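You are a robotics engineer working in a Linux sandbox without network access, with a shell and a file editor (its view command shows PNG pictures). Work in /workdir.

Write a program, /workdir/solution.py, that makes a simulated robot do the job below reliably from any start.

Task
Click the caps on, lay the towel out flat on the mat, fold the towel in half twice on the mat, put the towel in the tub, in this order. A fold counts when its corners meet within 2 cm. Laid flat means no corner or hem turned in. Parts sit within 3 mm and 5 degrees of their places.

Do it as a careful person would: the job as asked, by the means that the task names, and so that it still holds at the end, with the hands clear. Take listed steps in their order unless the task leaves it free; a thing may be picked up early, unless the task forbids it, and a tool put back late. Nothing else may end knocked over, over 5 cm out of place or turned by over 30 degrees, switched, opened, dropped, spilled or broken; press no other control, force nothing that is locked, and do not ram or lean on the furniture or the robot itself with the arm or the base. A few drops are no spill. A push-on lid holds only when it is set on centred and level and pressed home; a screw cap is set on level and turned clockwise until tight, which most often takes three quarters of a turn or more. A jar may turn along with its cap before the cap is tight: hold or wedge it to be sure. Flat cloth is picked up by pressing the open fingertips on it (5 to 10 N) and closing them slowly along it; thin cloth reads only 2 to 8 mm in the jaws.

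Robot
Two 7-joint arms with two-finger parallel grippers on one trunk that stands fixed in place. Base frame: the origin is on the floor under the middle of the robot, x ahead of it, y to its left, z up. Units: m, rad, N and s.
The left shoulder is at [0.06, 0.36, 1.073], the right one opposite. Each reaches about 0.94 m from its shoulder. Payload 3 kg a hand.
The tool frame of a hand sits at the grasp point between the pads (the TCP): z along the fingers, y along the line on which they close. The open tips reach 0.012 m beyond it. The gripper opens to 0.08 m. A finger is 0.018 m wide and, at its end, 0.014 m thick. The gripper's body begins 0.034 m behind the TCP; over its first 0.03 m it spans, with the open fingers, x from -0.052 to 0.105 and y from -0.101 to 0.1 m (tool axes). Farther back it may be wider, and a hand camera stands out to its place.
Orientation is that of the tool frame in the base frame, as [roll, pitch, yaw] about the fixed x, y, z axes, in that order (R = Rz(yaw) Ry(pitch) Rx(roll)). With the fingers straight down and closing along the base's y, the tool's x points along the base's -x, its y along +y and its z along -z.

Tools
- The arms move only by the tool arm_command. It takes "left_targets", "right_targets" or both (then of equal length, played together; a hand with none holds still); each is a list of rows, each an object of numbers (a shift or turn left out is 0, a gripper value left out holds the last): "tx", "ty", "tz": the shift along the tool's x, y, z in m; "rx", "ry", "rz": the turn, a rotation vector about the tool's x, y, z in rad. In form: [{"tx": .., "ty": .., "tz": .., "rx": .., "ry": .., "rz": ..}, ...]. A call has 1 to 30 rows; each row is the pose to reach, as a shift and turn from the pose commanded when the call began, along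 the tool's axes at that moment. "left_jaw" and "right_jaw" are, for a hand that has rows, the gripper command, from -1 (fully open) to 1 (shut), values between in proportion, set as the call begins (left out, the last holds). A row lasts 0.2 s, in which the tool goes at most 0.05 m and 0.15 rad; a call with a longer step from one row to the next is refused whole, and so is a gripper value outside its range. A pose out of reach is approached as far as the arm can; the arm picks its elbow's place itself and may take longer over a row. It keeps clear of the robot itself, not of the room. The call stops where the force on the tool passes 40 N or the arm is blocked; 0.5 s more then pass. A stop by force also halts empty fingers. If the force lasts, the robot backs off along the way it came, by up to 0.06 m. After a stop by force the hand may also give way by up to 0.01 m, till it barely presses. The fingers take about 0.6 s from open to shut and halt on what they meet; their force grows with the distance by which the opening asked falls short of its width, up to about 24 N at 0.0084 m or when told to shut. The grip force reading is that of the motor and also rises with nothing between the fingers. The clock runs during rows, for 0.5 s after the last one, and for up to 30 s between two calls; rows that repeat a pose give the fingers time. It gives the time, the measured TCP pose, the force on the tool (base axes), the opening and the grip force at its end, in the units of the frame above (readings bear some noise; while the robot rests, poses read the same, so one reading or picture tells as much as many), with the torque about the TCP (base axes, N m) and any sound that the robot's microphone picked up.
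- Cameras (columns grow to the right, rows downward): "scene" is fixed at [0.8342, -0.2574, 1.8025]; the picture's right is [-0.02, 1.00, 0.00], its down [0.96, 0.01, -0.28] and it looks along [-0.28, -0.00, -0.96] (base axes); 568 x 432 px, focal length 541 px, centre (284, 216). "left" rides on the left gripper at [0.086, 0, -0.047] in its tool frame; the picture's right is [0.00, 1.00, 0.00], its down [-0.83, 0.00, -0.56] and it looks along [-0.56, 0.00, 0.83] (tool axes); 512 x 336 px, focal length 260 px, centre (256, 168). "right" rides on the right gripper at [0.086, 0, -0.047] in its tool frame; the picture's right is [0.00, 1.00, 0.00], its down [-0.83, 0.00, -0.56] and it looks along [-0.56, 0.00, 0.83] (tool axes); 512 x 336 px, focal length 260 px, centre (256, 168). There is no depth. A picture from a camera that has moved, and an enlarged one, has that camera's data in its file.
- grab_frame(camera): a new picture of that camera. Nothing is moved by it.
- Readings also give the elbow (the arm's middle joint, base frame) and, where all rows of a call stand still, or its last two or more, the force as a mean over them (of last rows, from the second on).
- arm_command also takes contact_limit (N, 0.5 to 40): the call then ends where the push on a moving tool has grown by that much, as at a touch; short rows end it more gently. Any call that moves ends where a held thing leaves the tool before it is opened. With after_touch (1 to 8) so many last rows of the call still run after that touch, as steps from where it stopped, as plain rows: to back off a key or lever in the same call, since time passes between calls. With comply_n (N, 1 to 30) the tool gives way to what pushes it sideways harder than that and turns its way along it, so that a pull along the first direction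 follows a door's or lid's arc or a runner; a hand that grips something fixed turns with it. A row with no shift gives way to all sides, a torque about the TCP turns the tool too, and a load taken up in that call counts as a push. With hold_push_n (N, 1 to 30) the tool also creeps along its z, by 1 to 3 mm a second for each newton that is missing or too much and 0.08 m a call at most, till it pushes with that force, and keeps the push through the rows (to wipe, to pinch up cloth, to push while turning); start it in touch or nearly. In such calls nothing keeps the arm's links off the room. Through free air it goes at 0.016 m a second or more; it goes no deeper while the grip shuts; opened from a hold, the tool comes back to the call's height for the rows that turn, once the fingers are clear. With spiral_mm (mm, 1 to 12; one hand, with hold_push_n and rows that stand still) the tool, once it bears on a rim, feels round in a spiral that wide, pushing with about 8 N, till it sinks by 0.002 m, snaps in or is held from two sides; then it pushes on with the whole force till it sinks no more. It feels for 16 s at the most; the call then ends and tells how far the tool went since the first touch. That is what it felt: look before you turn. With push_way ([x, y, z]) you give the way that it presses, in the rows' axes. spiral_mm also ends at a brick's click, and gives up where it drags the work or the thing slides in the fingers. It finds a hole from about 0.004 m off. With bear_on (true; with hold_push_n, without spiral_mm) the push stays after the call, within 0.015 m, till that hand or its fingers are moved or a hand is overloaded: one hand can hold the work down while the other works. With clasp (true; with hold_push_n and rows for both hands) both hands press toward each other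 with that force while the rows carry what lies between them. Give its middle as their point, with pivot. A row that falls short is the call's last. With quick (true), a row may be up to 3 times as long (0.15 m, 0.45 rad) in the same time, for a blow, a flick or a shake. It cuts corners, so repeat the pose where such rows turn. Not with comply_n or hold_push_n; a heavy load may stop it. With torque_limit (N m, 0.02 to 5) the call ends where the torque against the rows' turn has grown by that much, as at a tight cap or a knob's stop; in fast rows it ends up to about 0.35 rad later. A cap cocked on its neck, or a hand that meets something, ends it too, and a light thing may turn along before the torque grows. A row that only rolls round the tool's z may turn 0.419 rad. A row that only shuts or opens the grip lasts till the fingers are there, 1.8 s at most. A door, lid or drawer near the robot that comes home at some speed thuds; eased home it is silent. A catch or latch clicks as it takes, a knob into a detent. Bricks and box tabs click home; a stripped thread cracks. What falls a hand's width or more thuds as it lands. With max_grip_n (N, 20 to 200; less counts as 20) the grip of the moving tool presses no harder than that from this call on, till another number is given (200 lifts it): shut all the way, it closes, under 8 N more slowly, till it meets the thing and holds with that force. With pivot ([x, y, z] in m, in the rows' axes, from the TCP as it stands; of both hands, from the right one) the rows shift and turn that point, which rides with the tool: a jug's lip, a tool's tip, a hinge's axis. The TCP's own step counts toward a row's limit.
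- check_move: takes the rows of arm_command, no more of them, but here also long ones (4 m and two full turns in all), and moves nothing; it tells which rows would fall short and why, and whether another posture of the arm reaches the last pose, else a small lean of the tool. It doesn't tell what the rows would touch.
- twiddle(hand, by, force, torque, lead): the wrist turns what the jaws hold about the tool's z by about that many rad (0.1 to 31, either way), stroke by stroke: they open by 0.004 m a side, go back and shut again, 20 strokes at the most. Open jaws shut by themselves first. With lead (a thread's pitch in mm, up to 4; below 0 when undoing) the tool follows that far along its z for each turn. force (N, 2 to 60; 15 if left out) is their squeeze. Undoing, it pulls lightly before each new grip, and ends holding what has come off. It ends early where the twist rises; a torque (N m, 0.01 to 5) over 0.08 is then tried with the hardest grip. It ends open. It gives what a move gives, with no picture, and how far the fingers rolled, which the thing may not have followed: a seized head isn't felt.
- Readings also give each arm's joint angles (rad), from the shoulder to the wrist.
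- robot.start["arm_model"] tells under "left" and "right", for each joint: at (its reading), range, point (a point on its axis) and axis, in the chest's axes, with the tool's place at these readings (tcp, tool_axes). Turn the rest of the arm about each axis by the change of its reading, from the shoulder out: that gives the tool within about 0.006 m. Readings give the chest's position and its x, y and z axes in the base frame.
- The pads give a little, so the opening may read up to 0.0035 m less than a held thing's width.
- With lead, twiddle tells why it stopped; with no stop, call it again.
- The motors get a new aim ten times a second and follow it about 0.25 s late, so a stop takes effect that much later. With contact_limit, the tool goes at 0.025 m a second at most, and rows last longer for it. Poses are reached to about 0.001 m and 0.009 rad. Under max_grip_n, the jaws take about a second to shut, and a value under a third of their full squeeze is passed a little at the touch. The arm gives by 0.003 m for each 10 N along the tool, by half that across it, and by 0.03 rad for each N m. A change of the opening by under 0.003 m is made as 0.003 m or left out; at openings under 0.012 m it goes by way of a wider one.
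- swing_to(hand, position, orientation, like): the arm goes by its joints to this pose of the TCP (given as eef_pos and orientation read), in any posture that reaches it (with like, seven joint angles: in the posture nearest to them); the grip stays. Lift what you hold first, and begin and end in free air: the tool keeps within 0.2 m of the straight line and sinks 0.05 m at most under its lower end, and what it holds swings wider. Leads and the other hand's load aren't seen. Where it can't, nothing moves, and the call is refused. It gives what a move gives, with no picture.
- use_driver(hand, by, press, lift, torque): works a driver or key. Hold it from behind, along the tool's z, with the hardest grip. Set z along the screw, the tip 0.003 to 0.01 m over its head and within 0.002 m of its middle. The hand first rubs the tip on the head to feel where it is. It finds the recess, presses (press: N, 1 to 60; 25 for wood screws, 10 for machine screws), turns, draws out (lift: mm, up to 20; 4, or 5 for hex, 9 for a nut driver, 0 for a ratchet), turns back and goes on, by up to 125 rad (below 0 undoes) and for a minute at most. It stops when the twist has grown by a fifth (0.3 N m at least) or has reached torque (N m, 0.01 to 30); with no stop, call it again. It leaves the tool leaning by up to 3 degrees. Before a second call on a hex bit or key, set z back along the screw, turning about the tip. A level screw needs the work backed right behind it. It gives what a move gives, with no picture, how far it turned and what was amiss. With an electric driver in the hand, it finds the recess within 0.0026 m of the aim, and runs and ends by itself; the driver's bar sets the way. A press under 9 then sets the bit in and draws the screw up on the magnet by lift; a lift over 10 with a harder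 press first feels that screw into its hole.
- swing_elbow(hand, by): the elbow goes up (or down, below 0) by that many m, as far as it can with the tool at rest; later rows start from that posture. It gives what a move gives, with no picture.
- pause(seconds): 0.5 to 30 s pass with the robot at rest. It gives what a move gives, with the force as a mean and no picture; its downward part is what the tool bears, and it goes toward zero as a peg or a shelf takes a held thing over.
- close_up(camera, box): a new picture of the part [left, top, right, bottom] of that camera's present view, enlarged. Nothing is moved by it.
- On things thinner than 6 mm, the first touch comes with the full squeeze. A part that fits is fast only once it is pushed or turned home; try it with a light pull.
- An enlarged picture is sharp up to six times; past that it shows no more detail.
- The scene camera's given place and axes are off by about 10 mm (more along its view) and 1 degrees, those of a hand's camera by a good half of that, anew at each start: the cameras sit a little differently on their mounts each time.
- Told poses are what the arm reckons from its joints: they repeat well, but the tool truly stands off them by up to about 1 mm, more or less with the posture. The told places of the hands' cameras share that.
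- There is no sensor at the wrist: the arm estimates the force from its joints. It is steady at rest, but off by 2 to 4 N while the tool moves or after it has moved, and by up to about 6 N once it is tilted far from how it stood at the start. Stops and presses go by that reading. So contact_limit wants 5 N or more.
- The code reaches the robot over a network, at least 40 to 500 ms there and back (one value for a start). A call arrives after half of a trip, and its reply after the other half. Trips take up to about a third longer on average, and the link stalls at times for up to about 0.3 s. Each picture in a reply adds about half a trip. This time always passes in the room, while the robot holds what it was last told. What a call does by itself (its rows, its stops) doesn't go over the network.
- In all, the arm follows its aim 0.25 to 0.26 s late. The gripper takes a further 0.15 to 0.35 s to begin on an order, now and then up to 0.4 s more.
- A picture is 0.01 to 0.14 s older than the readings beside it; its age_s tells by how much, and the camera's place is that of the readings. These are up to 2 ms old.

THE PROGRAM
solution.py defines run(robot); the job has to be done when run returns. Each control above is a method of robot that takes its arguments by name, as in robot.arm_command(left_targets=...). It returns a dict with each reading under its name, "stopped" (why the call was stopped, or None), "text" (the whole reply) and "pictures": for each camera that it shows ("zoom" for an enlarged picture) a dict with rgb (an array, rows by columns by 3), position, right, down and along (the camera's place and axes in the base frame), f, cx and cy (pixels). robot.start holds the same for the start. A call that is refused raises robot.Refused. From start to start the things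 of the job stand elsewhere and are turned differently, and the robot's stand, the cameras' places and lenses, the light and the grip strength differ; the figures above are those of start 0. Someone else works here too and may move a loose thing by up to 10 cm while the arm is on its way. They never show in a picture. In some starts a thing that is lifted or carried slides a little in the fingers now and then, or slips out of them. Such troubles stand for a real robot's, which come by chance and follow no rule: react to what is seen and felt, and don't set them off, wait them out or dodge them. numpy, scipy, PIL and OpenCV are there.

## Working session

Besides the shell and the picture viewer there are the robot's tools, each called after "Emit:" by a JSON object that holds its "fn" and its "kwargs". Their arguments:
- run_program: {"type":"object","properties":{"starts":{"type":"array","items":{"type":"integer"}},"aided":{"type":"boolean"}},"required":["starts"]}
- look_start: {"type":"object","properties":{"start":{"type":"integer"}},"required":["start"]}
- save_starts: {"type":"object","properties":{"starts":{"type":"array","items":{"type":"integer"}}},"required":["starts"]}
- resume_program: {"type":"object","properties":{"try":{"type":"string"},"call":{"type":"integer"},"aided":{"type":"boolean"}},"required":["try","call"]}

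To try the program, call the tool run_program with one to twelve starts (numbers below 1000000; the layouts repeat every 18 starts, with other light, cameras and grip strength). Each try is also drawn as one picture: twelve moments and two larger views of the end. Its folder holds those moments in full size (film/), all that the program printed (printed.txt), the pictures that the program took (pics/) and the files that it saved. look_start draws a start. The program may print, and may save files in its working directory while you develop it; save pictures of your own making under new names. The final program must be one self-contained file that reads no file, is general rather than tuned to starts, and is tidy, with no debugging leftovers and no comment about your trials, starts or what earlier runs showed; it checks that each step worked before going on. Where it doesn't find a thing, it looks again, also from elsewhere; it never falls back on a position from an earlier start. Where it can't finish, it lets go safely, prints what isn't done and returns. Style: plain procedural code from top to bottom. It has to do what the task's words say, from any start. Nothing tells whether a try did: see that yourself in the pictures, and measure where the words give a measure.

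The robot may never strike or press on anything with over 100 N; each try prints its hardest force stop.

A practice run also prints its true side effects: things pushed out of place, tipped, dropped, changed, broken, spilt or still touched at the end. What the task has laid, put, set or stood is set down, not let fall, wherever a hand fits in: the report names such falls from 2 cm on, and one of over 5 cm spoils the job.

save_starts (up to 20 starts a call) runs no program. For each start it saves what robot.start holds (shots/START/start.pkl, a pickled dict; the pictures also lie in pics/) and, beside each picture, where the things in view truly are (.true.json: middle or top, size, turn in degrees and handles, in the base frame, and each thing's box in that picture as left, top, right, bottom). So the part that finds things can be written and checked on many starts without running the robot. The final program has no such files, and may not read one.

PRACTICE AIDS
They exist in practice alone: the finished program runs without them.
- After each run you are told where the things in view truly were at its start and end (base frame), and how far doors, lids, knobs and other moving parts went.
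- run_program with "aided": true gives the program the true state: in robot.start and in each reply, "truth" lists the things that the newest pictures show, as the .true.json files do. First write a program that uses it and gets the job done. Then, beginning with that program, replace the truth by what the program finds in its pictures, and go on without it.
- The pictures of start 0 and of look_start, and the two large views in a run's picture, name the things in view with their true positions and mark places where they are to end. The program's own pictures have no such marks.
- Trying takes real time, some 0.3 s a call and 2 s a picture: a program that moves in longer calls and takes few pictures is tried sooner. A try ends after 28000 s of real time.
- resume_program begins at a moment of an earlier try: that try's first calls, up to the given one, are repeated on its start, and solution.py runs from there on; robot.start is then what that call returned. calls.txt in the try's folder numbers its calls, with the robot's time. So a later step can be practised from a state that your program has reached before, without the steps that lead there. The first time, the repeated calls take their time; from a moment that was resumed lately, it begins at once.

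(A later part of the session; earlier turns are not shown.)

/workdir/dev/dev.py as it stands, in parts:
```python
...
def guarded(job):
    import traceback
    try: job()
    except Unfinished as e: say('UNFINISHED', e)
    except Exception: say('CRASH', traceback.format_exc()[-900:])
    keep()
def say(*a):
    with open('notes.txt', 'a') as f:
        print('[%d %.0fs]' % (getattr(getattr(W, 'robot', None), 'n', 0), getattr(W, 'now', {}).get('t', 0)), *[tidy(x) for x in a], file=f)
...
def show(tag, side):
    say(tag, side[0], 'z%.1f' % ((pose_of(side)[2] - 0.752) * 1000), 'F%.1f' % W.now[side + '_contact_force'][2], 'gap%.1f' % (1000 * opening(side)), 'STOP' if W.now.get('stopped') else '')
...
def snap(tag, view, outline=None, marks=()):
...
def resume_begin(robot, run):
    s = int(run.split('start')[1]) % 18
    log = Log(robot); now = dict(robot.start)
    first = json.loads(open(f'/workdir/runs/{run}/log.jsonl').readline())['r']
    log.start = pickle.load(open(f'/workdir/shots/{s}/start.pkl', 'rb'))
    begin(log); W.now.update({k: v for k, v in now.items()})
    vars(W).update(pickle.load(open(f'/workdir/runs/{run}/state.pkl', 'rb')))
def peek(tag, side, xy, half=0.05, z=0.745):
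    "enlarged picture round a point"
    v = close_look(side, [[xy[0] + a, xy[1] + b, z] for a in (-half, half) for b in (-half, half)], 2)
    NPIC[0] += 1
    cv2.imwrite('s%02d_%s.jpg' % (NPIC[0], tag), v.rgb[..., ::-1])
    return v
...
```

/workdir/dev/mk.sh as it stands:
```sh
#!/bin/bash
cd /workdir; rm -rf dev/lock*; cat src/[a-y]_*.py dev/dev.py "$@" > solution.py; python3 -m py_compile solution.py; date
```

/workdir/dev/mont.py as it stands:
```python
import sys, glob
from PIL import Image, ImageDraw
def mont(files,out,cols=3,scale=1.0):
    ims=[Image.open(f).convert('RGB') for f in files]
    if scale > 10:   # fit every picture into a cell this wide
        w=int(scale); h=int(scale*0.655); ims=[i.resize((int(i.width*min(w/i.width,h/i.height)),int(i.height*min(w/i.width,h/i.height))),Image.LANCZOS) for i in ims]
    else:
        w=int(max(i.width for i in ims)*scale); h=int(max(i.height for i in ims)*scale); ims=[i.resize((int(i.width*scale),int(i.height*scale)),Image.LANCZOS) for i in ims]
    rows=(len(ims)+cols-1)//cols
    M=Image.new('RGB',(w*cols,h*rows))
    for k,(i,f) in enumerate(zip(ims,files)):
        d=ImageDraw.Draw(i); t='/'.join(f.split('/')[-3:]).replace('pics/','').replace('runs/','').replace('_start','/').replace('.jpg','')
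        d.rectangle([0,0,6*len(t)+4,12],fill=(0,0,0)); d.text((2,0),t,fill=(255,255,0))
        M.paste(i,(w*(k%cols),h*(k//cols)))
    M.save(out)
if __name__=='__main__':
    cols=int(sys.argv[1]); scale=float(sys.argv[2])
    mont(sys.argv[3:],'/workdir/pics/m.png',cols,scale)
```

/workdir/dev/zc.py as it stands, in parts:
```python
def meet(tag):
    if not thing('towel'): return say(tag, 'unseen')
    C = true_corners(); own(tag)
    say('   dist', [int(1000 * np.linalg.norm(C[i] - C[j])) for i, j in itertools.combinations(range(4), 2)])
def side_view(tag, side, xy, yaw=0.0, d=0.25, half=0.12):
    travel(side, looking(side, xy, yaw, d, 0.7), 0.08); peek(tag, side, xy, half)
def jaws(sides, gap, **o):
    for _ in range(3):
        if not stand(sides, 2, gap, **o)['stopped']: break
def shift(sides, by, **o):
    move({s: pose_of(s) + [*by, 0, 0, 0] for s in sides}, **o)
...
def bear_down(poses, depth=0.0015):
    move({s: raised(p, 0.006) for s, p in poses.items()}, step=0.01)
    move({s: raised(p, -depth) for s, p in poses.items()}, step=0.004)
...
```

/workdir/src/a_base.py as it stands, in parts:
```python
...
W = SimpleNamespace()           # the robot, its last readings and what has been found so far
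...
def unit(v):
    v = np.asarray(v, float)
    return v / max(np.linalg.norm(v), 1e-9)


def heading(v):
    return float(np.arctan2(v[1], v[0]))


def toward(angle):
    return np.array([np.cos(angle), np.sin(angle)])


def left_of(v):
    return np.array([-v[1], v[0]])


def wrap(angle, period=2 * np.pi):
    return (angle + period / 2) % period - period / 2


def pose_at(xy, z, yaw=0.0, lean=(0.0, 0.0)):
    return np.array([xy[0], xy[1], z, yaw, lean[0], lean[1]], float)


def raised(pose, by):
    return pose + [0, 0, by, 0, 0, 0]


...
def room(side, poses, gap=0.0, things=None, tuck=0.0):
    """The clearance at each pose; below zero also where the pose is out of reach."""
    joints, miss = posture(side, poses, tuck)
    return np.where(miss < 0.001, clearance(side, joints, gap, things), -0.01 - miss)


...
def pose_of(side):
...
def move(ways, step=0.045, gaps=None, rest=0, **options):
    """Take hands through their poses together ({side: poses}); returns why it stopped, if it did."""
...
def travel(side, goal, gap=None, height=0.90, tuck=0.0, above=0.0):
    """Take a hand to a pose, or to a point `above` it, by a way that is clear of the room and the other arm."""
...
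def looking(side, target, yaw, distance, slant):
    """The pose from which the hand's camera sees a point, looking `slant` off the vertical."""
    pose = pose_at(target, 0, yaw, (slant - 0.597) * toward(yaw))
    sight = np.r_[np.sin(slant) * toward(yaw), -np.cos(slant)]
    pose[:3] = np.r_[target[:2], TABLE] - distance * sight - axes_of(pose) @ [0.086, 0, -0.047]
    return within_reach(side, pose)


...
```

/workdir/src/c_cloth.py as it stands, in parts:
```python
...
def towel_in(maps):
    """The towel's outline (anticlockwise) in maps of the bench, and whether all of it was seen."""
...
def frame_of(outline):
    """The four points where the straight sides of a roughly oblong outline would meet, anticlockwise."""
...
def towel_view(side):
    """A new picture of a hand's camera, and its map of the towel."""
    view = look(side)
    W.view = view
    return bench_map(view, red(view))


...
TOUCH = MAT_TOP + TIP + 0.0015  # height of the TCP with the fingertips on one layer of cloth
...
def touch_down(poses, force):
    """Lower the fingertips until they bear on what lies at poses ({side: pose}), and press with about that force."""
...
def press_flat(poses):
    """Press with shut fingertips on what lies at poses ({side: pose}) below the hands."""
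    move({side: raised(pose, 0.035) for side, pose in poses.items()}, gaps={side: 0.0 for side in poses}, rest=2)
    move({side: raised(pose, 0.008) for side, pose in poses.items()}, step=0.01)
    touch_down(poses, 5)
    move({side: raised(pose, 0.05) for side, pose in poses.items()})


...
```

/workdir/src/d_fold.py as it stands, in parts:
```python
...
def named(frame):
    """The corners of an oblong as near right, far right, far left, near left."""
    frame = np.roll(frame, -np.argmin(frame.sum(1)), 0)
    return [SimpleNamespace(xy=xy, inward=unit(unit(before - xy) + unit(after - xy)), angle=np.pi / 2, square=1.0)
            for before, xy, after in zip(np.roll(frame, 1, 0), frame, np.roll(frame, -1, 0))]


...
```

View /workdir/pics/m.png

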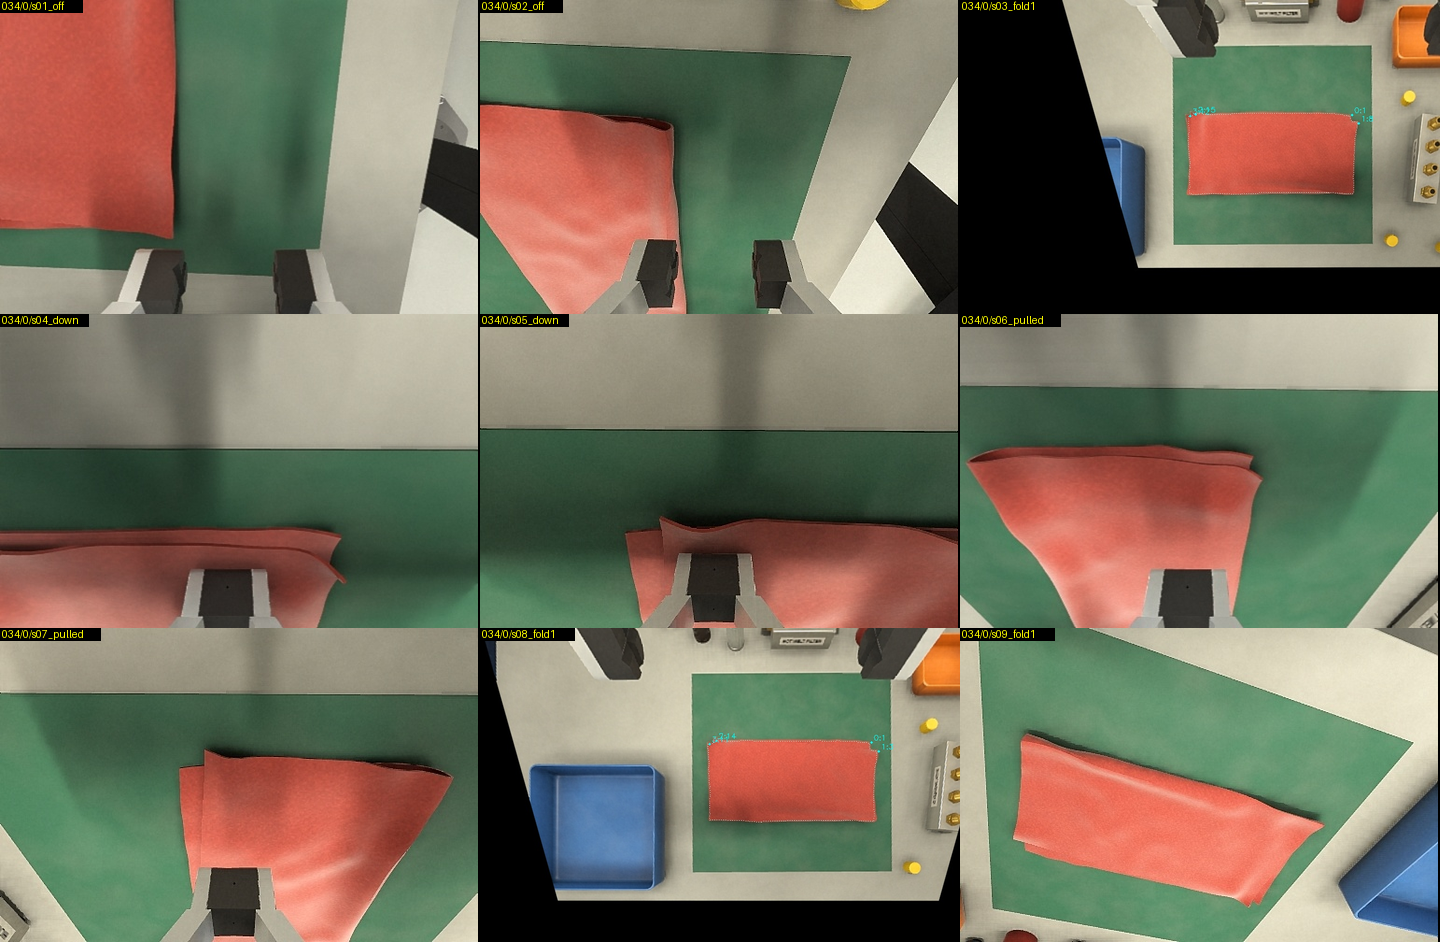

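```bash
cd /workdir; tail -3 runs/034_start0/calls.txt | cut -c1-150; cat > dev/z6.py <<'E'
def two_layer(tag, xy, closing, gap, lean, depth, tilt=0.0, layers=2, side='right', yaw=None):
    yaw = heading(closing) - np.pi / 2 if yaw is None else yaw
    pose = pose_at(xy, TOUCH + 0.005 * abs(lean) + 0.0012 * (layers - 1), yaw, lean * toward(yaw) + tilt * unit(closing))
    travel(side, pose, gap, 0.82, 0, 0.02)
    bear_down({side: pose}, depth); show(tag + ' down', side); say('   torque', np.array(W.now[side + '_torque']))
    jaws([side], 0.0, max_grip_n=20); show(tag + ' shut', side); peek(tag, side, xy, 0.09); meet(tag)
    return pose
def restore(pose, gap, side='right'):
    jaws([side], gap, max_grip_n=200); shift([side], [0, 0, 0.04])
def job():
    M = W.mat; y = np.array([0, 1.0])
    p = two_layer('hard', M + [-0.01, 0.07], y, 0.056, 0.0, 0.006); restore(p, 0.06)
    p = two_layer('edge', M + [-0.01, -0.05], y, 0.056, 0.5, 0.004); restore(p, 0.06)
def run(robot):
    resume_begin(robot, '034_start0')
    guarded(job)
E
dev/mk.sh dev/zc.py dev/z6.py
```

```text
161 260.9 s swing_to
162 261.8 s arm_command
163 262.0 s close_up
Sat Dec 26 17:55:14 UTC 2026
```

Emit:
{"fn": "resume_program", "kwargs": {"try": "034_start0", "call": 162, "aided": true}}

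```text
start 0: the program ran to its end; ended at 293 s after 17 calls; force stops 0; side effects: none; picture: runs/035_start0/film.png
truly, at the start (base frame, m): glue manifold middle [0.608, -0.524, 0.763], turned 174.0 degrees; yellow port cap middle [0.719, -0.497, 0.749], turned -79.0 degrees; yellow port cap middle [0.585, -0.6, 0.749], turned -129.0 degrees; yellow port cap middle [0.468, -0.465, 0.749], turned 120.0 degrees; yellow port cap middle [0.453, -0.558, 0.749], turned -37.0 degrees; towel middle [0.77, 0.027, 0.756], its own corners [[0.745, 0.028, 0.741], [0.714, -0.04, 0.756], [0.729, 0.003, 0.777], [0.832, 0.138, 0.741]], 28% lying open; mat top [0.64, -0.255, 0.741], turned -90.0 degrees; tub middle [0.54, 0.07, 0.765], turned -90.0 degrees; burnt screen middle [0.89, -0.095, 0.765], turned -90.0 degrees; new screen middle [0.875, -0.155, 0.765], turned -90.0 degrees; screen retainer middle [0.92, -0.035, 0.745], turned -90.0 degrees
truly, at the end (base frame, m): glue manifold middle [0.608, -0.524, 0.763], turned 174.0 degrees; yellow port cap middle [0.719, -0.497, 0.749], turned -79.0 degrees; yellow port cap middle [0.585, -0.6, 0.749], turned -129.0 degrees; yellow port cap middle [0.468, -0.465, 0.749], turned 120.0 degrees; yellow port cap middle [0.453, -0.558, 0.749], turned -37.0 degrees; towel middle [0.626, -0.25, 0.745], its own corners [[0.693, -0.396, 0.742], [0.672, -0.391, 0.745], [0.696, -0.116, 0.758], [0.691, -0.105, 0.752]], 49% lying open; mat top [0.64, -0.255, 0.741], turned -90.0 degrees; tub top [0.54, 0.073, 0.744], turned -91.0 degrees; test record slip middle [0.475, 0.34, 0.881], its own corners [[0.425, 0.374, 0.88], [0.425, 0.306, 0.881], [0.525, 0.306, 0.88], [0.525, 0.374, 0.88]], 100% lying open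; glue filter base middle [0.895, -0.27, 0.803], turned -90.0 degrees; rubber stamp middle [0.59, 0.355, 0.918], turned -90.0 degrees; filter bell middle [0.885, -0.395, 0.777], turned -90.0 degrees; test record slip middle [0.479, 0.412, 0.881], its own corners [[0.429, 0.446, 0.88], [0.429, 0.378, 0.88], [0.529, 0.378, 0.88], [0.529, 0.446, 0.88]], 100% lying open; new screen middle [0.875, -0.155, 0.765], turned -90.0 degrees; scrap tray middle [0.82, -0.525, 0.755], turned -90.0 degrees; black thumb nut middle [0.915, -0.46, 0.749], turned -90.0 degrees
truly, parts that move: bronze bush slides from 0 (shut) to 10 (open) mm: 0 at the start, 0 to 0 on the way, 0 at the end
```

```bash
cd /workdir; cat runs/035_start0/notes.txt; python3 dev/mont.py 3 480 runs/035_start0/s0[1-9]*.jpg
```

```text
[4 269s] hard down r z3.2 F11.8 gap54.7 
[4 269s]    torque [-0.2   0.28  0.09]
[5 272s] hard shut r z3.3 F11.9 gap2.4 
[6 272s] true hard (53,-142,2) (49,-126,4) (51,120,22) (51,149,12) open 0.45
[6 272s]    dist (16,262,291,246,275,30)
[13 282s] edge down r z5.8 F6.7 gap55.8 
[13 282s]    torque [ 0.04 -0.05  0.05]
[14 285s] edge shut r z5.9 F7.9 gap7.5 
[15 285s] true edge (53,-142,2) (34,-117,4) (56,138,18) (51,149,12) open 0.47
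[15 285s]    dist (31,280,291,256,266,13)
```

View /workdir/pics/m.png

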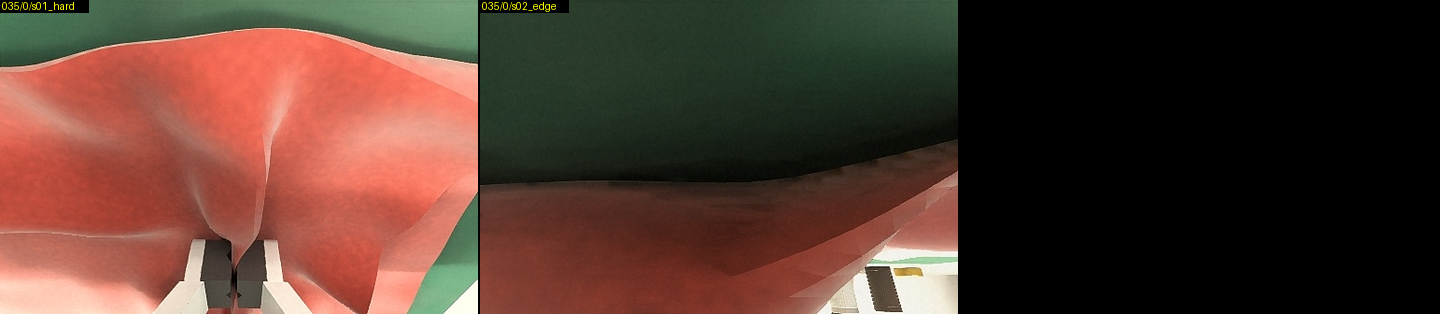

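```bash
cd /workdir; python3 - <<'E'
s=open('dev/z6.py').read()
s=s[:s.index('def job')]+'''def job():
    M = W.mat; y = np.array([0, 1.0])
    p = two_layer('scoop', M + [-0.012, -0.150 + 0.022], y, 0.056, 0.0, 0.003, 0.05)
    shift(['right'], [0, 0, 0.05]); peek('lifted', 'right', p[:2], 0.1); meet('lifted')
    travel('left', looking('left', p[:2], -1.0, 0.4, 0.9)); peek('lifted', 'left', p[:2], 0.1, 0.77)
def run(robot):
    resume_begin(robot, '034_start0')
    guarded(job)
'''
open('dev/z6.py','w').write(s)
E
dev/mk.sh dev/zc.py dev/z6.py
```

```text
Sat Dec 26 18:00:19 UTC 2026
```

Emit:
{"fn": "resume_program", "kwargs": {"try": "034_start0", "call": 162, "aided": true}}

```text
start 0: the program ran to its end; ended at 275 s after 10 calls; force stops 0; side effects: shop towel is still touched; picture: runs/036_start0/film.png
truly, at the start (base frame, m): glue manifold middle [0.608, -0.524, 0.763], turned 174.0 degrees; yellow port cap middle [0.719, -0.497, 0.749], turned -79.0 degrees; yellow port cap middle [0.585, -0.6, 0.749], turned -129.0 degrees; yellow port cap middle [0.468, -0.465, 0.749], turned 120.0 degrees; yellow port cap middle [0.453, -0.558, 0.749], turned -37.0 degrees; towel middle [0.77, 0.027, 0.756], its own corners [[0.745, 0.028, 0.741], [0.714, -0.04, 0.756], [0.729, 0.003, 0.777], [0.832, 0.138, 0.741]], 28% lying open; mat top [0.64, -0.255, 0.741], turned -90.0 degrees; tub middle [0.54, 0.07, 0.765], turned -90.0 degrees; burnt screen middle [0.89, -0.095, 0.765], turned -90.0 degrees; new screen middle [0.875, -0.155, 0.765], turned -90.0 degrees; screen retainer middle [0.92, -0.035, 0.745], turned -90.0 degrees
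truly, at the end (base frame, m): glue manifold middle [0.608, -0.524, 0.763], turned 174.0 degrees; yellow port cap middle [0.719, -0.497, 0.749], turned -79.0 degrees; yellow port cap middle [0.585, -0.6, 0.749], turned -129.0 degrees; yellow port cap middle [0.453, -0.558, 0.749], turned -37.0 degrees; towel middle [0.626, -0.267, 0.757], its own corners [[0.684, -0.393, 0.793], [0.667, -0.398, 0.803], [0.709, -0.147, 0.755], [0.692, -0.115, 0.753]], 45% lying open; mat top [0.64, -0.255, 0.741], turned -90.0 degrees; tub top [0.54, 0.073, 0.744], turned -91.0 degrees; scrap tray middle [0.82, -0.525, 0.755], turned -90.0 degrees; filter bell middle [0.885, -0.395, 0.777], turned -90.0 degrees; glue filter base middle [0.895, -0.27, 0.803], turned -90.0 degrees; black thumb nut middle [0.915, -0.46, 0.749], turned -90.0 degrees; new screen middle [0.875, -0.155, 0.765], turned -90.0 degrees; tub middle [0.54, 0.073, 0.765], turned -91.0 degrees; burnt screen middle [0.89, -0.095, 0.765], turned -90.0 degrees
truly, parts that move: bronze bush slides from 0 (shut) to 10 (open) mm: 0 at the start, 0 to 0 on the way, 0 at the end
```

```bash
cd /workdir; cat runs/036_start0/notes.txt; python3 dev/mont.py 3 480 runs/036_start0/s0[1-9]*.jpg
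```

```text
[4 268s] scoop down r z3.2 F7.5 gap56.4 
[4 268s]    torque [-0.15  0.2   0.14]
[5 270s] scoop shut r z3.4 F7.5 gap3.4 
[6 270s] true scoop (44,-141,12) (26,-144,18) (68,117,15) (51,149,13) open 0.48
[6 270s]    dist (19,259,290,264,294,36)
[8 272s] true lifted (44,-139,53) (27,-144,63) (69,107,15) (52,139,13) open 0.45
[8 272s]    dist (20,250,280,258,288,36)
```

View /workdir/pics/m.png

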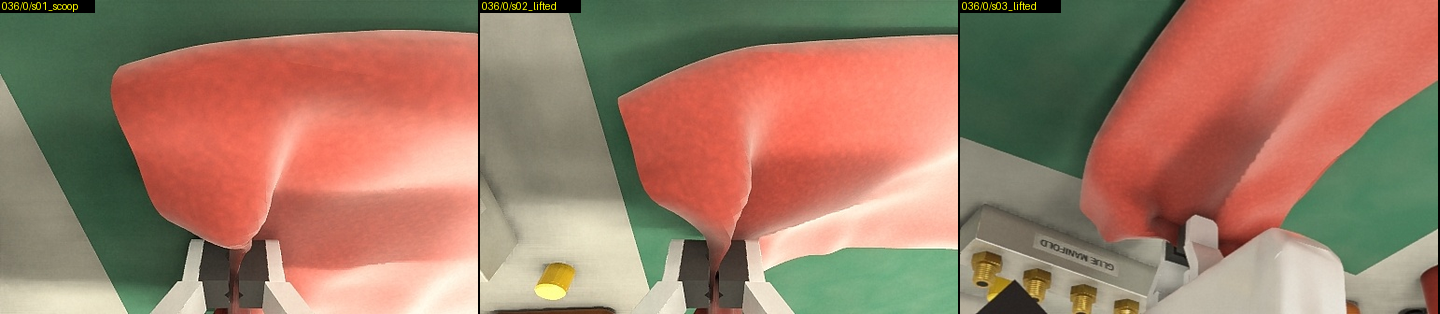

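```bash
cd /workdir; cat >> dev/zc.py <<'E'
def scoop(side, edge, inward, gap=0.05, tilt=0.05, yaw=None, layers=2, steps=3, out=0.006):
    yaw = heading(inward) - np.pi / 2 if yaw is None else yaw
    pose = pose_at(edge + (gap / 2 - out) * inward, TOUCH + 0.0006 * layers, yaw, tilt * inward)
    travel(side, pose, gap, 0.82, 0, 0.02)
    bear_down({side: pose}, 0.003); show('scoop down', side)
    for k in range(steps):
        shift([side], [*(gap / 2 / steps * inward), 0], step=0.002, gaps={side: gap * (1 - (k + 1) / steps)}, max_grip_n=200); show('closing', side)
    jaws([side], 0.0, max_grip_n=20); show('shut', side); peek('scoop', side, edge, 0.09); meet('scoop')
    return pose_of(side)
E
cat > dev/z7.py <<'E'
def job():
    M = W.mat; y = np.array([0, 1.0]); R = 'right'
    p = scoop(R, M + [-0.014, -0.149], y)
    at = lambda yy, z, t=0.0: pose_at((p[0], M[1] + yy), TOUCH + z, p[3], -t * y)
    y0 = p[1] - M[1]; y1 = -y0 + 0.005
    move({R: [at(y0 + 0.01, 0.05), at(y0 + 0.05, 0.10, 0.3), at(0.0, 0.115, 0.5), at(0.06, 0.085, 0.5), at(y1 - 0.01, 0.04, 0.45)]}, step=0.02, rest=1)
    peek('over', R, M, 0.3); meet('over')
    move({R: [at(y1, 0.012, 0.3)]}, step=0.01); peek('landed', R, M, 0.3); meet('landed')
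    jaws([R], 0.04, max_grip_n=200); shift([R], [0, 0.01, 0.05]); peek('off', R, M, 0.3); meet('off')
    side_view('fold2', R, M + [0, 0.08], 0.6, 0.3, 0.12); meet('end')
def run(robot):
    resume_begin(robot, '034_start0')
    guarded(job)
E
dev/mk.sh dev/zc.py dev/z7.py
```

```text
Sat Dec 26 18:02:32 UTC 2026
```

Emit:
{"fn": "resume_program", "kwargs": {"try": "034_start0", "call": 162, "aided": true}}

```text
start 0: the program ran to its end; ended at 288 s after 20 calls; force stops 0; side effects: none; picture: runs/037_start0/film.png
truly, at the start (base frame, m): glue manifold middle [0.608, -0.524, 0.763], turned 174.0 degrees; yellow port cap middle [0.719, -0.497, 0.749], turned -79.0 degrees; yellow port cap middle [0.585, -0.6, 0.749], turned -129.0 degrees; yellow port cap middle [0.468, -0.465, 0.749], turned 120.0 degrees; yellow port cap middle [0.453, -0.558, 0.749], turned -37.0 degrees; towel middle [0.77, 0.027, 0.756], its own corners [[0.745, 0.028, 0.741], [0.714, -0.04, 0.756], [0.729, 0.003, 0.777], [0.832, 0.138, 0.741]], 28% lying open; mat top [0.64, -0.255, 0.741], turned -90.0 degrees; tub middle [0.54, 0.07, 0.765], turned -90.0 degrees; burnt screen middle [0.89, -0.095, 0.765], turned -90.0 degrees; new screen middle [0.875, -0.155, 0.765], turned -90.0 degrees; screen retainer middle [0.92, -0.035, 0.745], turned -90.0 degrees
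truly, at the end (base frame, m): glue manifold middle [0.608, -0.524, 0.763], turned 174.0 degrees; yellow port cap middle [0.719, -0.497, 0.749], turned -79.0 degrees; yellow port cap middle [0.585, -0.6, 0.749], turned -129.0 degrees; yellow port cap middle [0.468, -0.465, 0.749], turned 120.0 degrees; yellow port cap middle [0.453, -0.558, 0.749], turned -37.0 degrees; towel middle [0.624, -0.177, 0.746], its own corners [[0.693, -0.118, 0.755], [0.67, -0.093, 0.76], [0.699, -0.121, 0.753], [0.691, -0.104, 0.751]], 26% lying open; mat top [0.64, -0.255, 0.741], turned -90.0 degrees; tub top [0.54, 0.073, 0.744], turned -91.0 degrees; test record slip middle [0.475, 0.34, 0.881], its own corners [[0.425, 0.374, 0.88], [0.425, 0.306, 0.881], [0.525, 0.306, 0.88], [0.525, 0.374, 0.88]], 100% lying open; rubber stamp middle [0.59, 0.355, 0.918], turned -90.0 degrees; test record slip middle [0.479, 0.412, 0.881], its own corners [[0.429, 0.446, 0.88], [0.429, 0.378, 0.88], [0.529, 0.378, 0.88], [0.529, 0.446, 0.88]], 100% lying open; test record slip middle [0.475, 0.484, 0.881], its own corners [[0.425, 0.518, 0.88], [0.425, 0.45, 0.88], [0.525, 0.45, 0.88], [0.525, 0.518, 0.88]], 100% lying open; ink pad middle [0.585, 0.455, 0.886], turned -88.0 degrees; tub middle [0.54, 0.073, 0.765], turned -91.0 degrees; new screen middle [0.875, -0.155, 0.765], turned -90.0 degrees; glue filter base middle [0.895, -0.27, 0.803], turned -90.0 degrees
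truly, parts that move: bronze bush slides from 0 (shut) to 10 (open) mm: 0 at the start, 0 to 0 on the way, 0 at the end
```

```bash
cd /workdir; cat runs/037_start0/notes.txt; python3 dev/mont.py 3 480 runs/037_start0/s0[1-9]*.jpg
```

```text
[4 268s] scoop down r z2.9 F6.6 gap50.3 
[5 269s] closing r z2.5 F5.7 gap33.7 
[6 271s] closing r z2.9 F4.8 gap15.3 
[7 273s] closing r z3.1 F4.8 gap3.7 
[8 274s] shut r z3.1 F5.2 gap3.7 
[9 274s] true scoop (44,-134,2) (13,-133,16) (58,133,14) (51,149,12) open 0.46
[9 274s]    dist (34,267,283,269,284,17)
[11 278s] true over (52,85,47) (23,87,69) (58,133,14) (51,149,12) open 0.26
[11 278s]    dist (36,58,72,79,88,17)
[13 280s] true landed (49,86,22) (24,93,40) (58,133,14) (51,149,12) open 0.26
[13 280s]    dist (31,48,63,58,68,17)
[16 283s] true off (53,136,15) (30,161,20) (59,133,13) (51,150,11) open 0.26
[16 283s]    dist (34,7,14,40,25,18)
[20 288s] true end (53,136,15) (30,161,20) (59,133,13) (51,150,11) open 0.26
[20 288s]    dist (34,7,14,40,25,18)
```

View /workdir/pics/m.png

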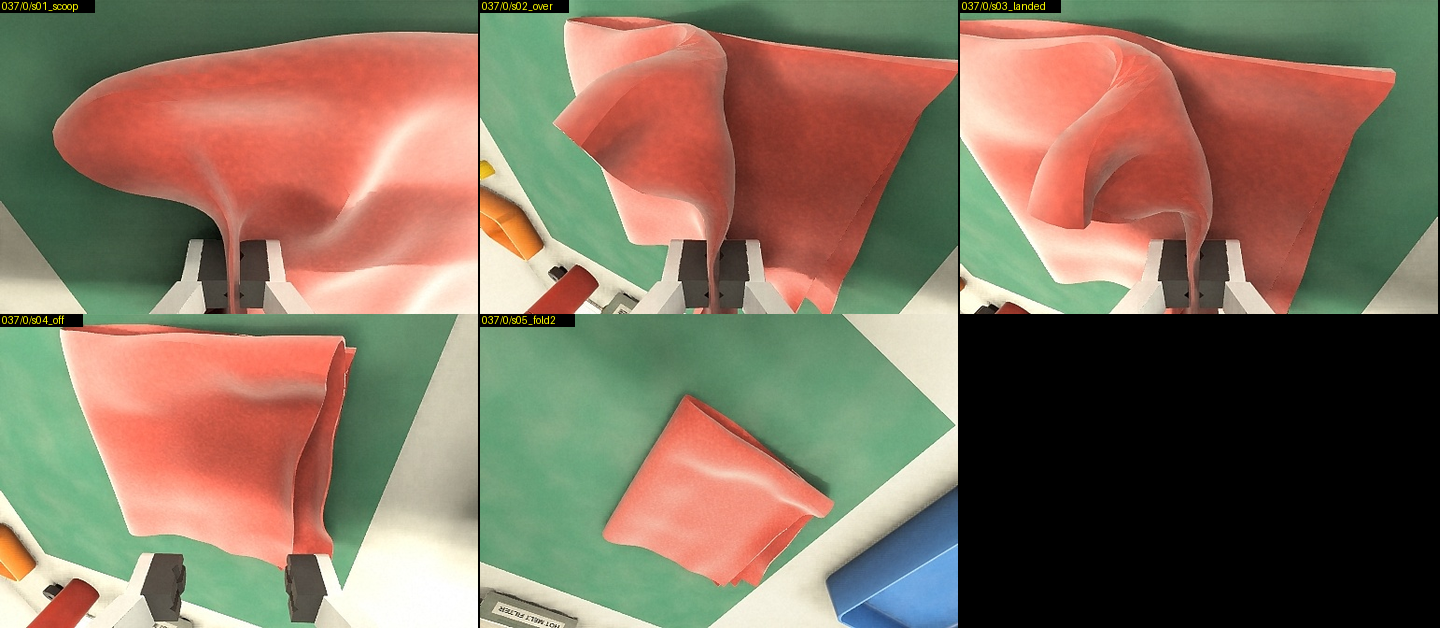

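```bash
cd /workdir; tail -2 runs/037_start0/calls.txt; cat > dev/z8.py <<'E'
def to_tub(edge, inward, yaw=None, tilt=0.08, layers=4, gap=0.05):
    R = 'right'; T = np.array([0.54, 0.073])
    p = scoop(R, edge, inward, gap, tilt, yaw, layers)
    at = lambda xy, z, t=0.0: pose_at(xy, z, p[3], t * inward)
    move({R: [at(p[:2] + 0.01 * inward, 0.80), at(p[:2] + 0.05 * inward, 0.88), at(p[:2] + 0.06 * inward, 0.95)]}, step=0.02, rest=1); peek('up', R, p[:2], 0.3); meet('up')
    move({R: [at(T, 0.95), at(T, 0.885)]}, step=0.025); peek('in', R, T, 0.3); meet('in')
    last = T - 0.048 * inward
    move({R: [at(T + 0.3 * (last - T), 0.84), at(T + 0.8 * (last - T), 0.795), at(last, 0.768)]}, step=0.015); peek('down', R, T, 0.3); meet('down')
    jaws([R], 0.03, max_grip_n=200); shift([R], [0, 0, 0.08]); meet('off')
    travel(R, looking(R, T, 0.0, 0.3, 0.25), 0.08); peek('tub', R, T, 0.12); meet('end')
def job():
    M = W.mat; W.towel = M + [0, 0.08]
    travel('right', looking('right', W.towel, 0, 0.4, 0.3), 0.08); outline, _ = towel_in([towel_view('right')]); frame = frame_of(outline); snap('f', W.view, outline, frame)
    nr, fr, fl, nl = (c.xy for c in named(frame)); say('frame', np.array([nr, fr, fl, nl]) - M); meet('start')
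    to_tub((nr + fr) / 2, left_of(unit(fr - nr)))
def run(robot):
    resume_begin(robot, '037_start0')
    guarded(job)
E
dev/mk.sh dev/zc.py dev/z8.py
```

```text
181 287.7 s arm_command
182 287.9 s close_up
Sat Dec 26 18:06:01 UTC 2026
```

Emit:
{"fn": "resume_program", "kwargs": {"try": "037_start0", "call": 181, "aided": true}}

```text
start 0: the program ran to its end; ended at 323 s after 24 calls; force stops 0; side effects: none; picture: runs/038_start0/film.png
truly, at the start (base frame, m): glue manifold middle [0.608, -0.524, 0.763], turned 174.0 degrees; yellow port cap middle [0.719, -0.497, 0.749], turned -79.0 degrees; yellow port cap middle [0.585, -0.6, 0.749], turned -129.0 degrees; yellow port cap middle [0.468, -0.465, 0.749], turned 120.0 degrees; yellow port cap middle [0.453, -0.558, 0.749], turned -37.0 degrees; towel middle [0.77, 0.027, 0.756], its own corners [[0.745, 0.028, 0.741], [0.714, -0.04, 0.756], [0.729, 0.003, 0.777], [0.832, 0.138, 0.741]], 28% lying open; mat top [0.64, -0.255, 0.741], turned -90.0 degrees; tub middle [0.54, 0.07, 0.765], turned -90.0 degrees; burnt screen middle [0.89, -0.095, 0.765], turned -90.0 degrees; new screen middle [0.875, -0.155, 0.765], turned -90.0 degrees; screen retainer middle [0.92, -0.035, 0.745], turned -90.0 degrees
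truly, at the end (base frame, m): glue manifold middle [0.608, -0.524, 0.763], turned 174.0 degrees; yellow port cap middle [0.719, -0.497, 0.749], turned -79.0 degrees; yellow port cap middle [0.585, -0.6, 0.749], turned -129.0 degrees; yellow port cap middle [0.468, -0.465, 0.749], turned 120.0 degrees; yellow port cap middle [0.453, -0.558, 0.749], turned -37.0 degrees; towel middle [0.541, 0.051, 0.758], its own corners [[0.602, 0.124, 0.746], [0.561, 0.141, 0.755], [0.608, 0.071, 0.745], [0.586, 0.042, 0.745]], 22% lying open; mat top [0.64, -0.255, 0.741], turned -90.0 degrees; tub top [0.54, 0.073, 0.744], turned -91.0 degrees; tub middle [0.54, 0.073, 0.765], turned -91.0 degrees; test record slip middle [0.475, 0.34, 0.881], its own corners [[0.425, 0.374, 0.88], [0.425, 0.306, 0.881], [0.525, 0.306, 0.88], [0.525, 0.374, 0.88]], 100% lying open; rubber stamp middle [0.59, 0.355, 0.918], turned -90.0 degrees; test record slip middle [0.479, 0.412, 0.881], its own corners [[0.429, 0.446, 0.88], [0.429, 0.378, 0.88], [0.529, 0.378, 0.88], [0.529, 0.446, 0.88]], 100% lying open; test record slip middle [0.475, 0.484, 0.881], its own corners [[0.425, 0.518, 0.88], [0.425, 0.45, 0.88], [0.525, 0.45, 0.88], [0.525, 0.518, 0.88]], 100% lying open; ink pad middle [0.585, 0.455, 0.886], turned -88.0 degrees; bronze bush middle [0.69, 0.435, 0.912], slid to 0.0 (shut 0.0, open 0.01); stem guide block middle [0.69, 0.435, 0.895], turned -96.0 degrees
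truly, parts that move: bronze bush slides from 0 (shut) to 10 (open) mm: 0 at the start, 0 to 0 on the way, 0 at the end
```

```bash
cd /workdir; cat runs/038_start0/notes.txt; python3 dev/mont.py 3 480 runs/038_start0/s0[1-9]*.jpg
```

```text
[3 291s] frame [[-0.091  0.003]
 [ 0.06   0.005]
 [ 0.059  0.164]
 [-0.083  0.143]]
[3 291s] true start (53,136,15) (30,161,20) (59,133,13) (51,150,11) open 0.26
[3 291s]    dist (34,7,14,40,25,18)
[7 297s] scoop down r z4.5 F6.4 gap49.6 
[8 300s] closing r z3.6 F5.8 gap24.5 
[9 301s] closing r z4.1 F5.8 gap16.3 
[10 303s] closing r z4.4 F7.6 gap7.5 
[11 304s] shut r z4.3 F7.4 gap3.7 
[12 304s] true scoop (49,147,13) (21,175,17) (52,148,13) (51,152,7) open 0.23
[12 304s]    dist (39,3,8,41,39,7)
[14 307s] true up (50,127,94) (11,134,61) (51,116,77) (29,76,58) open 0.1
[14 307s]    dist (51,20,65,46,60,49)
[16 312s] true in (-32,346,29) (-73,367,8) (-32,332,13) (-54,295,5) open 0.1
[16 312s]    dist (50,21,60,54,74,43)
[18 315s] true down (-38,370,6) (-79,388,15) (-33,320,5) (-54,292,5) open 0.2
[18 315s]    dist (45,50,79,82,99,35)
[20 318s] true off (-38,378,6) (-79,395,15) (-32,325,5) (-54,296,5) open 0.22
[20 318s]    dist (45,53,83,84,102,36)
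[24 322s] true end (-38,378,6) (-79,395,15) (-32,325,5) (-54,296,5) open 0.22
[24 322s]    dist (45,53,83,84,102,36)
```

View /workdir/pics/m.png

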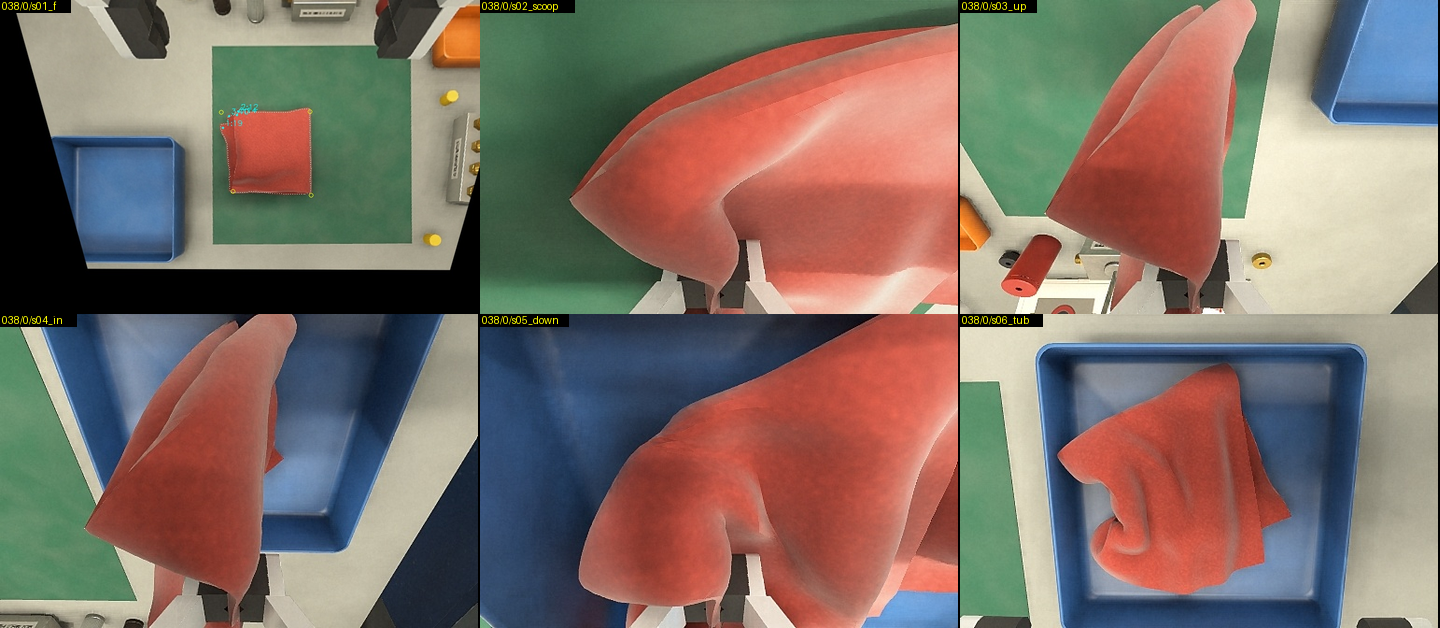

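```bash
cd /workdir; cat > dev/z8.py <<'E'
def corner_to_tub(xy, inward):
    R = 'right'; T = np.array([0.54, 0.073])
    yaw = wrap(heading(inward), np.pi)
    p = pose_at(xy, TOUCH, yaw); say('room', room(R, p, 0.08))
    travel(R, p, 0.08, 0.82, 0, 0.03)
    touch_down({R: p}, -0.7); show('down', R); peek('down', R, xy, 0.08)
    jaws([R], 0.0, max_grip_n=20); show('shut', R); peek('shut', R, xy, 0.08); meet('shut')
    at = lambda xy, z: pose_at(xy, z, p[3])
    move({R: [at(p[:2] + 0.01 * inward, 0.80), at(p[:2] + 0.06 * inward, 0.90), at(p[:2] + 0.08 * inward, 0.99)]}, step=0.02, rest=1); meet('up')
    move({R: [at(T + 0.03 * inward, 0.99), at(T + 0.03 * inward, 0.92)]}, step=0.025); peek('in', R, T, 0.3); meet('in')
    last = T - 0.07 * inward
    move({R: [at(T, 0.87), at(T + 0.7 * (last - T), 0.81), at(last, 0.768)]}, step=0.015); peek('down', R, T, 0.3); meet('down')
    jaws([R], 0.03, max_grip_n=200); shift([R], [0, 0, 0.08]); meet('off')
    travel(R, looking(R, T, 0.0, 0.3, 0.25), 0.08); peek('tub', R, T, 0.12); meet('end')
def job():
    M = W.mat
    corner_to_tub(M + [0.034, 0.133], unit([-1, -1]))
def run(robot):
    resume_begin(robot, '037_start0')
    guarded(job)
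E
dev/mk.sh dev/zc.py dev/z8.py
```

```text
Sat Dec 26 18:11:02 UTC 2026
```

Emit:
{"fn": "resume_program", "kwargs": {"try": "037_start0", "call": 181, "aided": true}}

```text
start 0: the program ran to its end; ended at 319 s after 18 calls; force stops 0; side effects: none; picture: runs/039_start0/film.png
truly, at the start (base frame, m): glue manifold middle [0.608, -0.524, 0.763], turned 174.0 degrees; yellow port cap middle [0.719, -0.497, 0.749], turned -79.0 degrees; yellow port cap middle [0.585, -0.6, 0.749], turned -129.0 degrees; yellow port cap middle [0.468, -0.465, 0.749], turned 120.0 degrees; yellow port cap middle [0.453, -0.558, 0.749], turned -37.0 degrees; towel middle [0.77, 0.027, 0.756], its own corners [[0.745, 0.028, 0.741], [0.714, -0.04, 0.756], [0.729, 0.003, 0.777], [0.832, 0.138, 0.741]], 28% lying open; mat top [0.64, -0.255, 0.741], turned -90.0 degrees; tub middle [0.54, 0.07, 0.765], turned -90.0 degrees; burnt screen middle [0.89, -0.095, 0.765], turned -90.0 degrees; new screen middle [0.875, -0.155, 0.765], turned -90.0 degrees; screen retainer middle [0.92, -0.035, 0.745], turned -90.0 degrees
truly, at the end (base frame, m): glue manifold middle [0.608, -0.524, 0.763], turned 174.0 degrees; yellow port cap middle [0.719, -0.497, 0.749], turned -79.0 degrees; yellow port cap middle [0.585, -0.6, 0.749], turned -129.0 degrees; yellow port cap middle [0.468, -0.465, 0.749], turned 120.0 degrees; yellow port cap middle [0.453, -0.558, 0.749], turned -37.0 degrees; towel middle [0.53, 0.074, 0.754], its own corners [[0.608, 0.137, 0.764], [0.593, 0.141, 0.767], [0.603, 0.138, 0.751], [0.616, 0.101, 0.749]], 25% lying open; mat top [0.64, -0.255, 0.741], turned -90.0 degrees; tub top [0.54, 0.073, 0.744], turned -91.0 degrees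; tub middle [0.54, 0.073, 0.765], turned -91.0 degrees; test record slip middle [0.475, 0.34, 0.881], its own corners [[0.425, 0.374, 0.88], [0.425, 0.306, 0.881], [0.525, 0.306, 0.88], [0.525, 0.374, 0.88]], 100% lying open; rubber stamp middle [0.59, 0.355, 0.918], turned -90.0 degrees; test record slip middle [0.479, 0.412, 0.881], its own corners [[0.429, 0.446, 0.88], [0.429, 0.378, 0.88], [0.529, 0.378, 0.88], [0.529, 0.446, 0.88]], 100% lying open; test record slip middle [0.475, 0.484, 0.881], its own corners [[0.425, 0.518, 0.88], [0.425, 0.45, 0.88], [0.525, 0.45, 0.88], [0.525, 0.518, 0.88]], 100% lying open; ink pad middle [0.585, 0.455, 0.886], turned -88.0 degrees; bronze bush middle [0.69, 0.435, 0.912], slid to 0.0 (shut 0.0, open 0.01); stem guide block middle [0.69, 0.435, 0.895], turned -96.0 degrees
truly, parts that move: bronze bush slides from 0 (shut) to 10 (open) mm: 0 at the start, 0 to 0 on the way, 0 at the end
```

```bash
cd /workdir; cat runs/039_start0/notes.txt; python3 dev/mont.py 3 480 runs/039_start0/s0[1-9]*.jpg
```

```text
[0 288s] room [0.007]
[4 295s] down r z4.6 F0.5 gap79.9 
[6 299s] shut r z4.8 F0.8 gap4.8 
[7 299s] true shut (49,150,14) (45,147,16) (49,147,13) (51,152,6) open 0.24
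[7 299s]    dist (5,3,8,4,12,8)
[8 302s] true up (-9,92,247) (-12,89,249) (-8,90,246) (16,96,33) open 0.15
[8 302s]    dist (4,2,215,5,217,214)
[10 306s] true in (-107,321,178) (-111,319,179) (-106,319,177) (-70,349,14) open 0.18
[10 306s]    dist (4,2,170,5,172,169)
[12 310s] true down (-36,393,25) (-40,390,26) (-35,391,24) (-25,356,9) open 0.22
[12 310s]    dist (5,2,41,5,40,39)
[14 314s] true off (-32,391,24) (-47,395,27) (-37,392,11) (-24,355,9) open 0.25
[14 314s]    dist (15,13,39,19,49,39)
[18 319s] true end (-32,391,24) (-47,395,27) (-37,392,11) (-24,355,9) open 0.25
[18 319s]    dist (15,13,39,19,49,39)
```

View /workdir/pics/m.png

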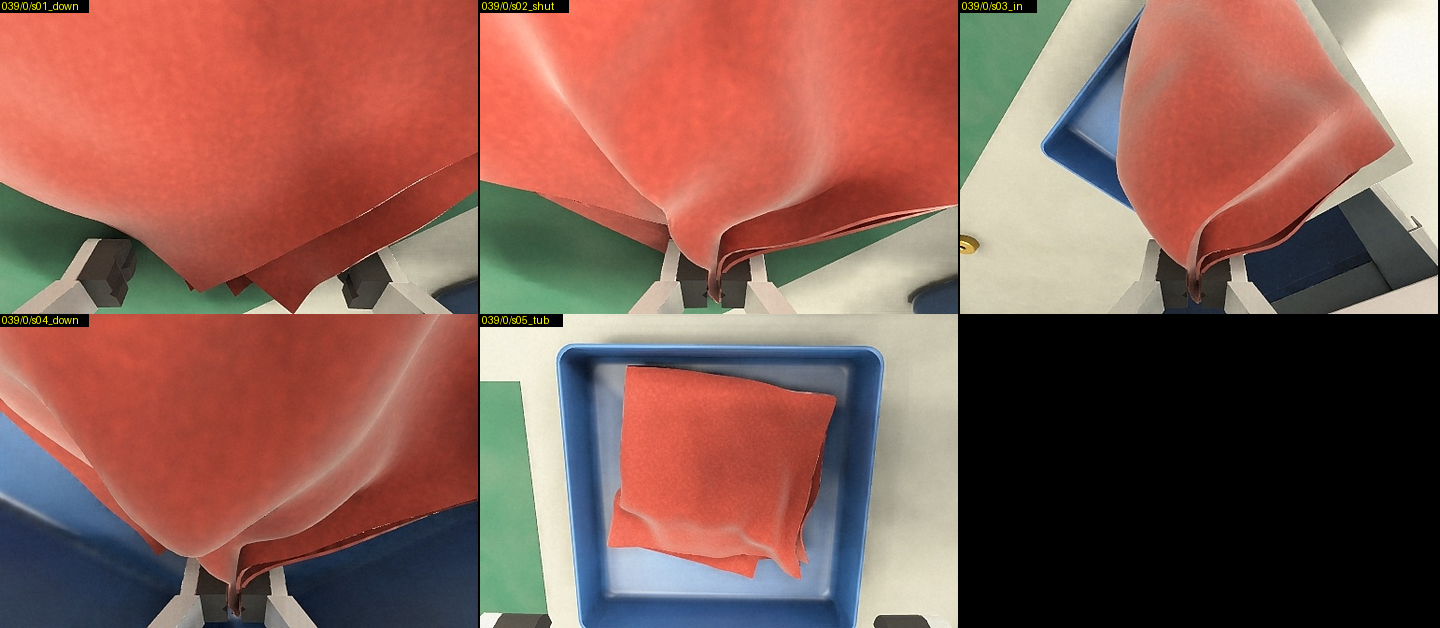

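```bash
cd /workdir; python3 - <<'E'
s=open('dev/z8.py').read()
s=s.replace("""    travel(R, p, 0.08, 0.82, 0, 0.03)
    touch_down({R: p}, -0.7); show('down', R); peek('down', R, xy, 0.08)
""","""    q = pose_at(xy - 0.03 * inward, TOUCH - 0.0015, yaw)
    travel(R, q, 0.08, 0.82, 0, 0.03)
    bear_down({R: q}, 0.002); show('mat', R); z = pose_of(R)[2]
    move({R: raised(pose_of(R), 0.006)}); move({R: [pose_at(xy - 0.02 * inward, z + 0.001, yaw), pose_at(xy, z + 0.0006, yaw)]}, step=0.006); show('down', R); peek('down', R, xy, 0.08)
""").replace("""meet('off')
""","""meet('off'); peek('off', R, last, 0.08)
    press_flat({R: at(last - 0.012 * inward, TOUCH + 0.007)}); meet('pressed')
""")
open('dev/z8.py','w').write(s)
E
dev/mk.sh dev/zc.py dev/z8.py
```

```text
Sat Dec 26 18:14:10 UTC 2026
```

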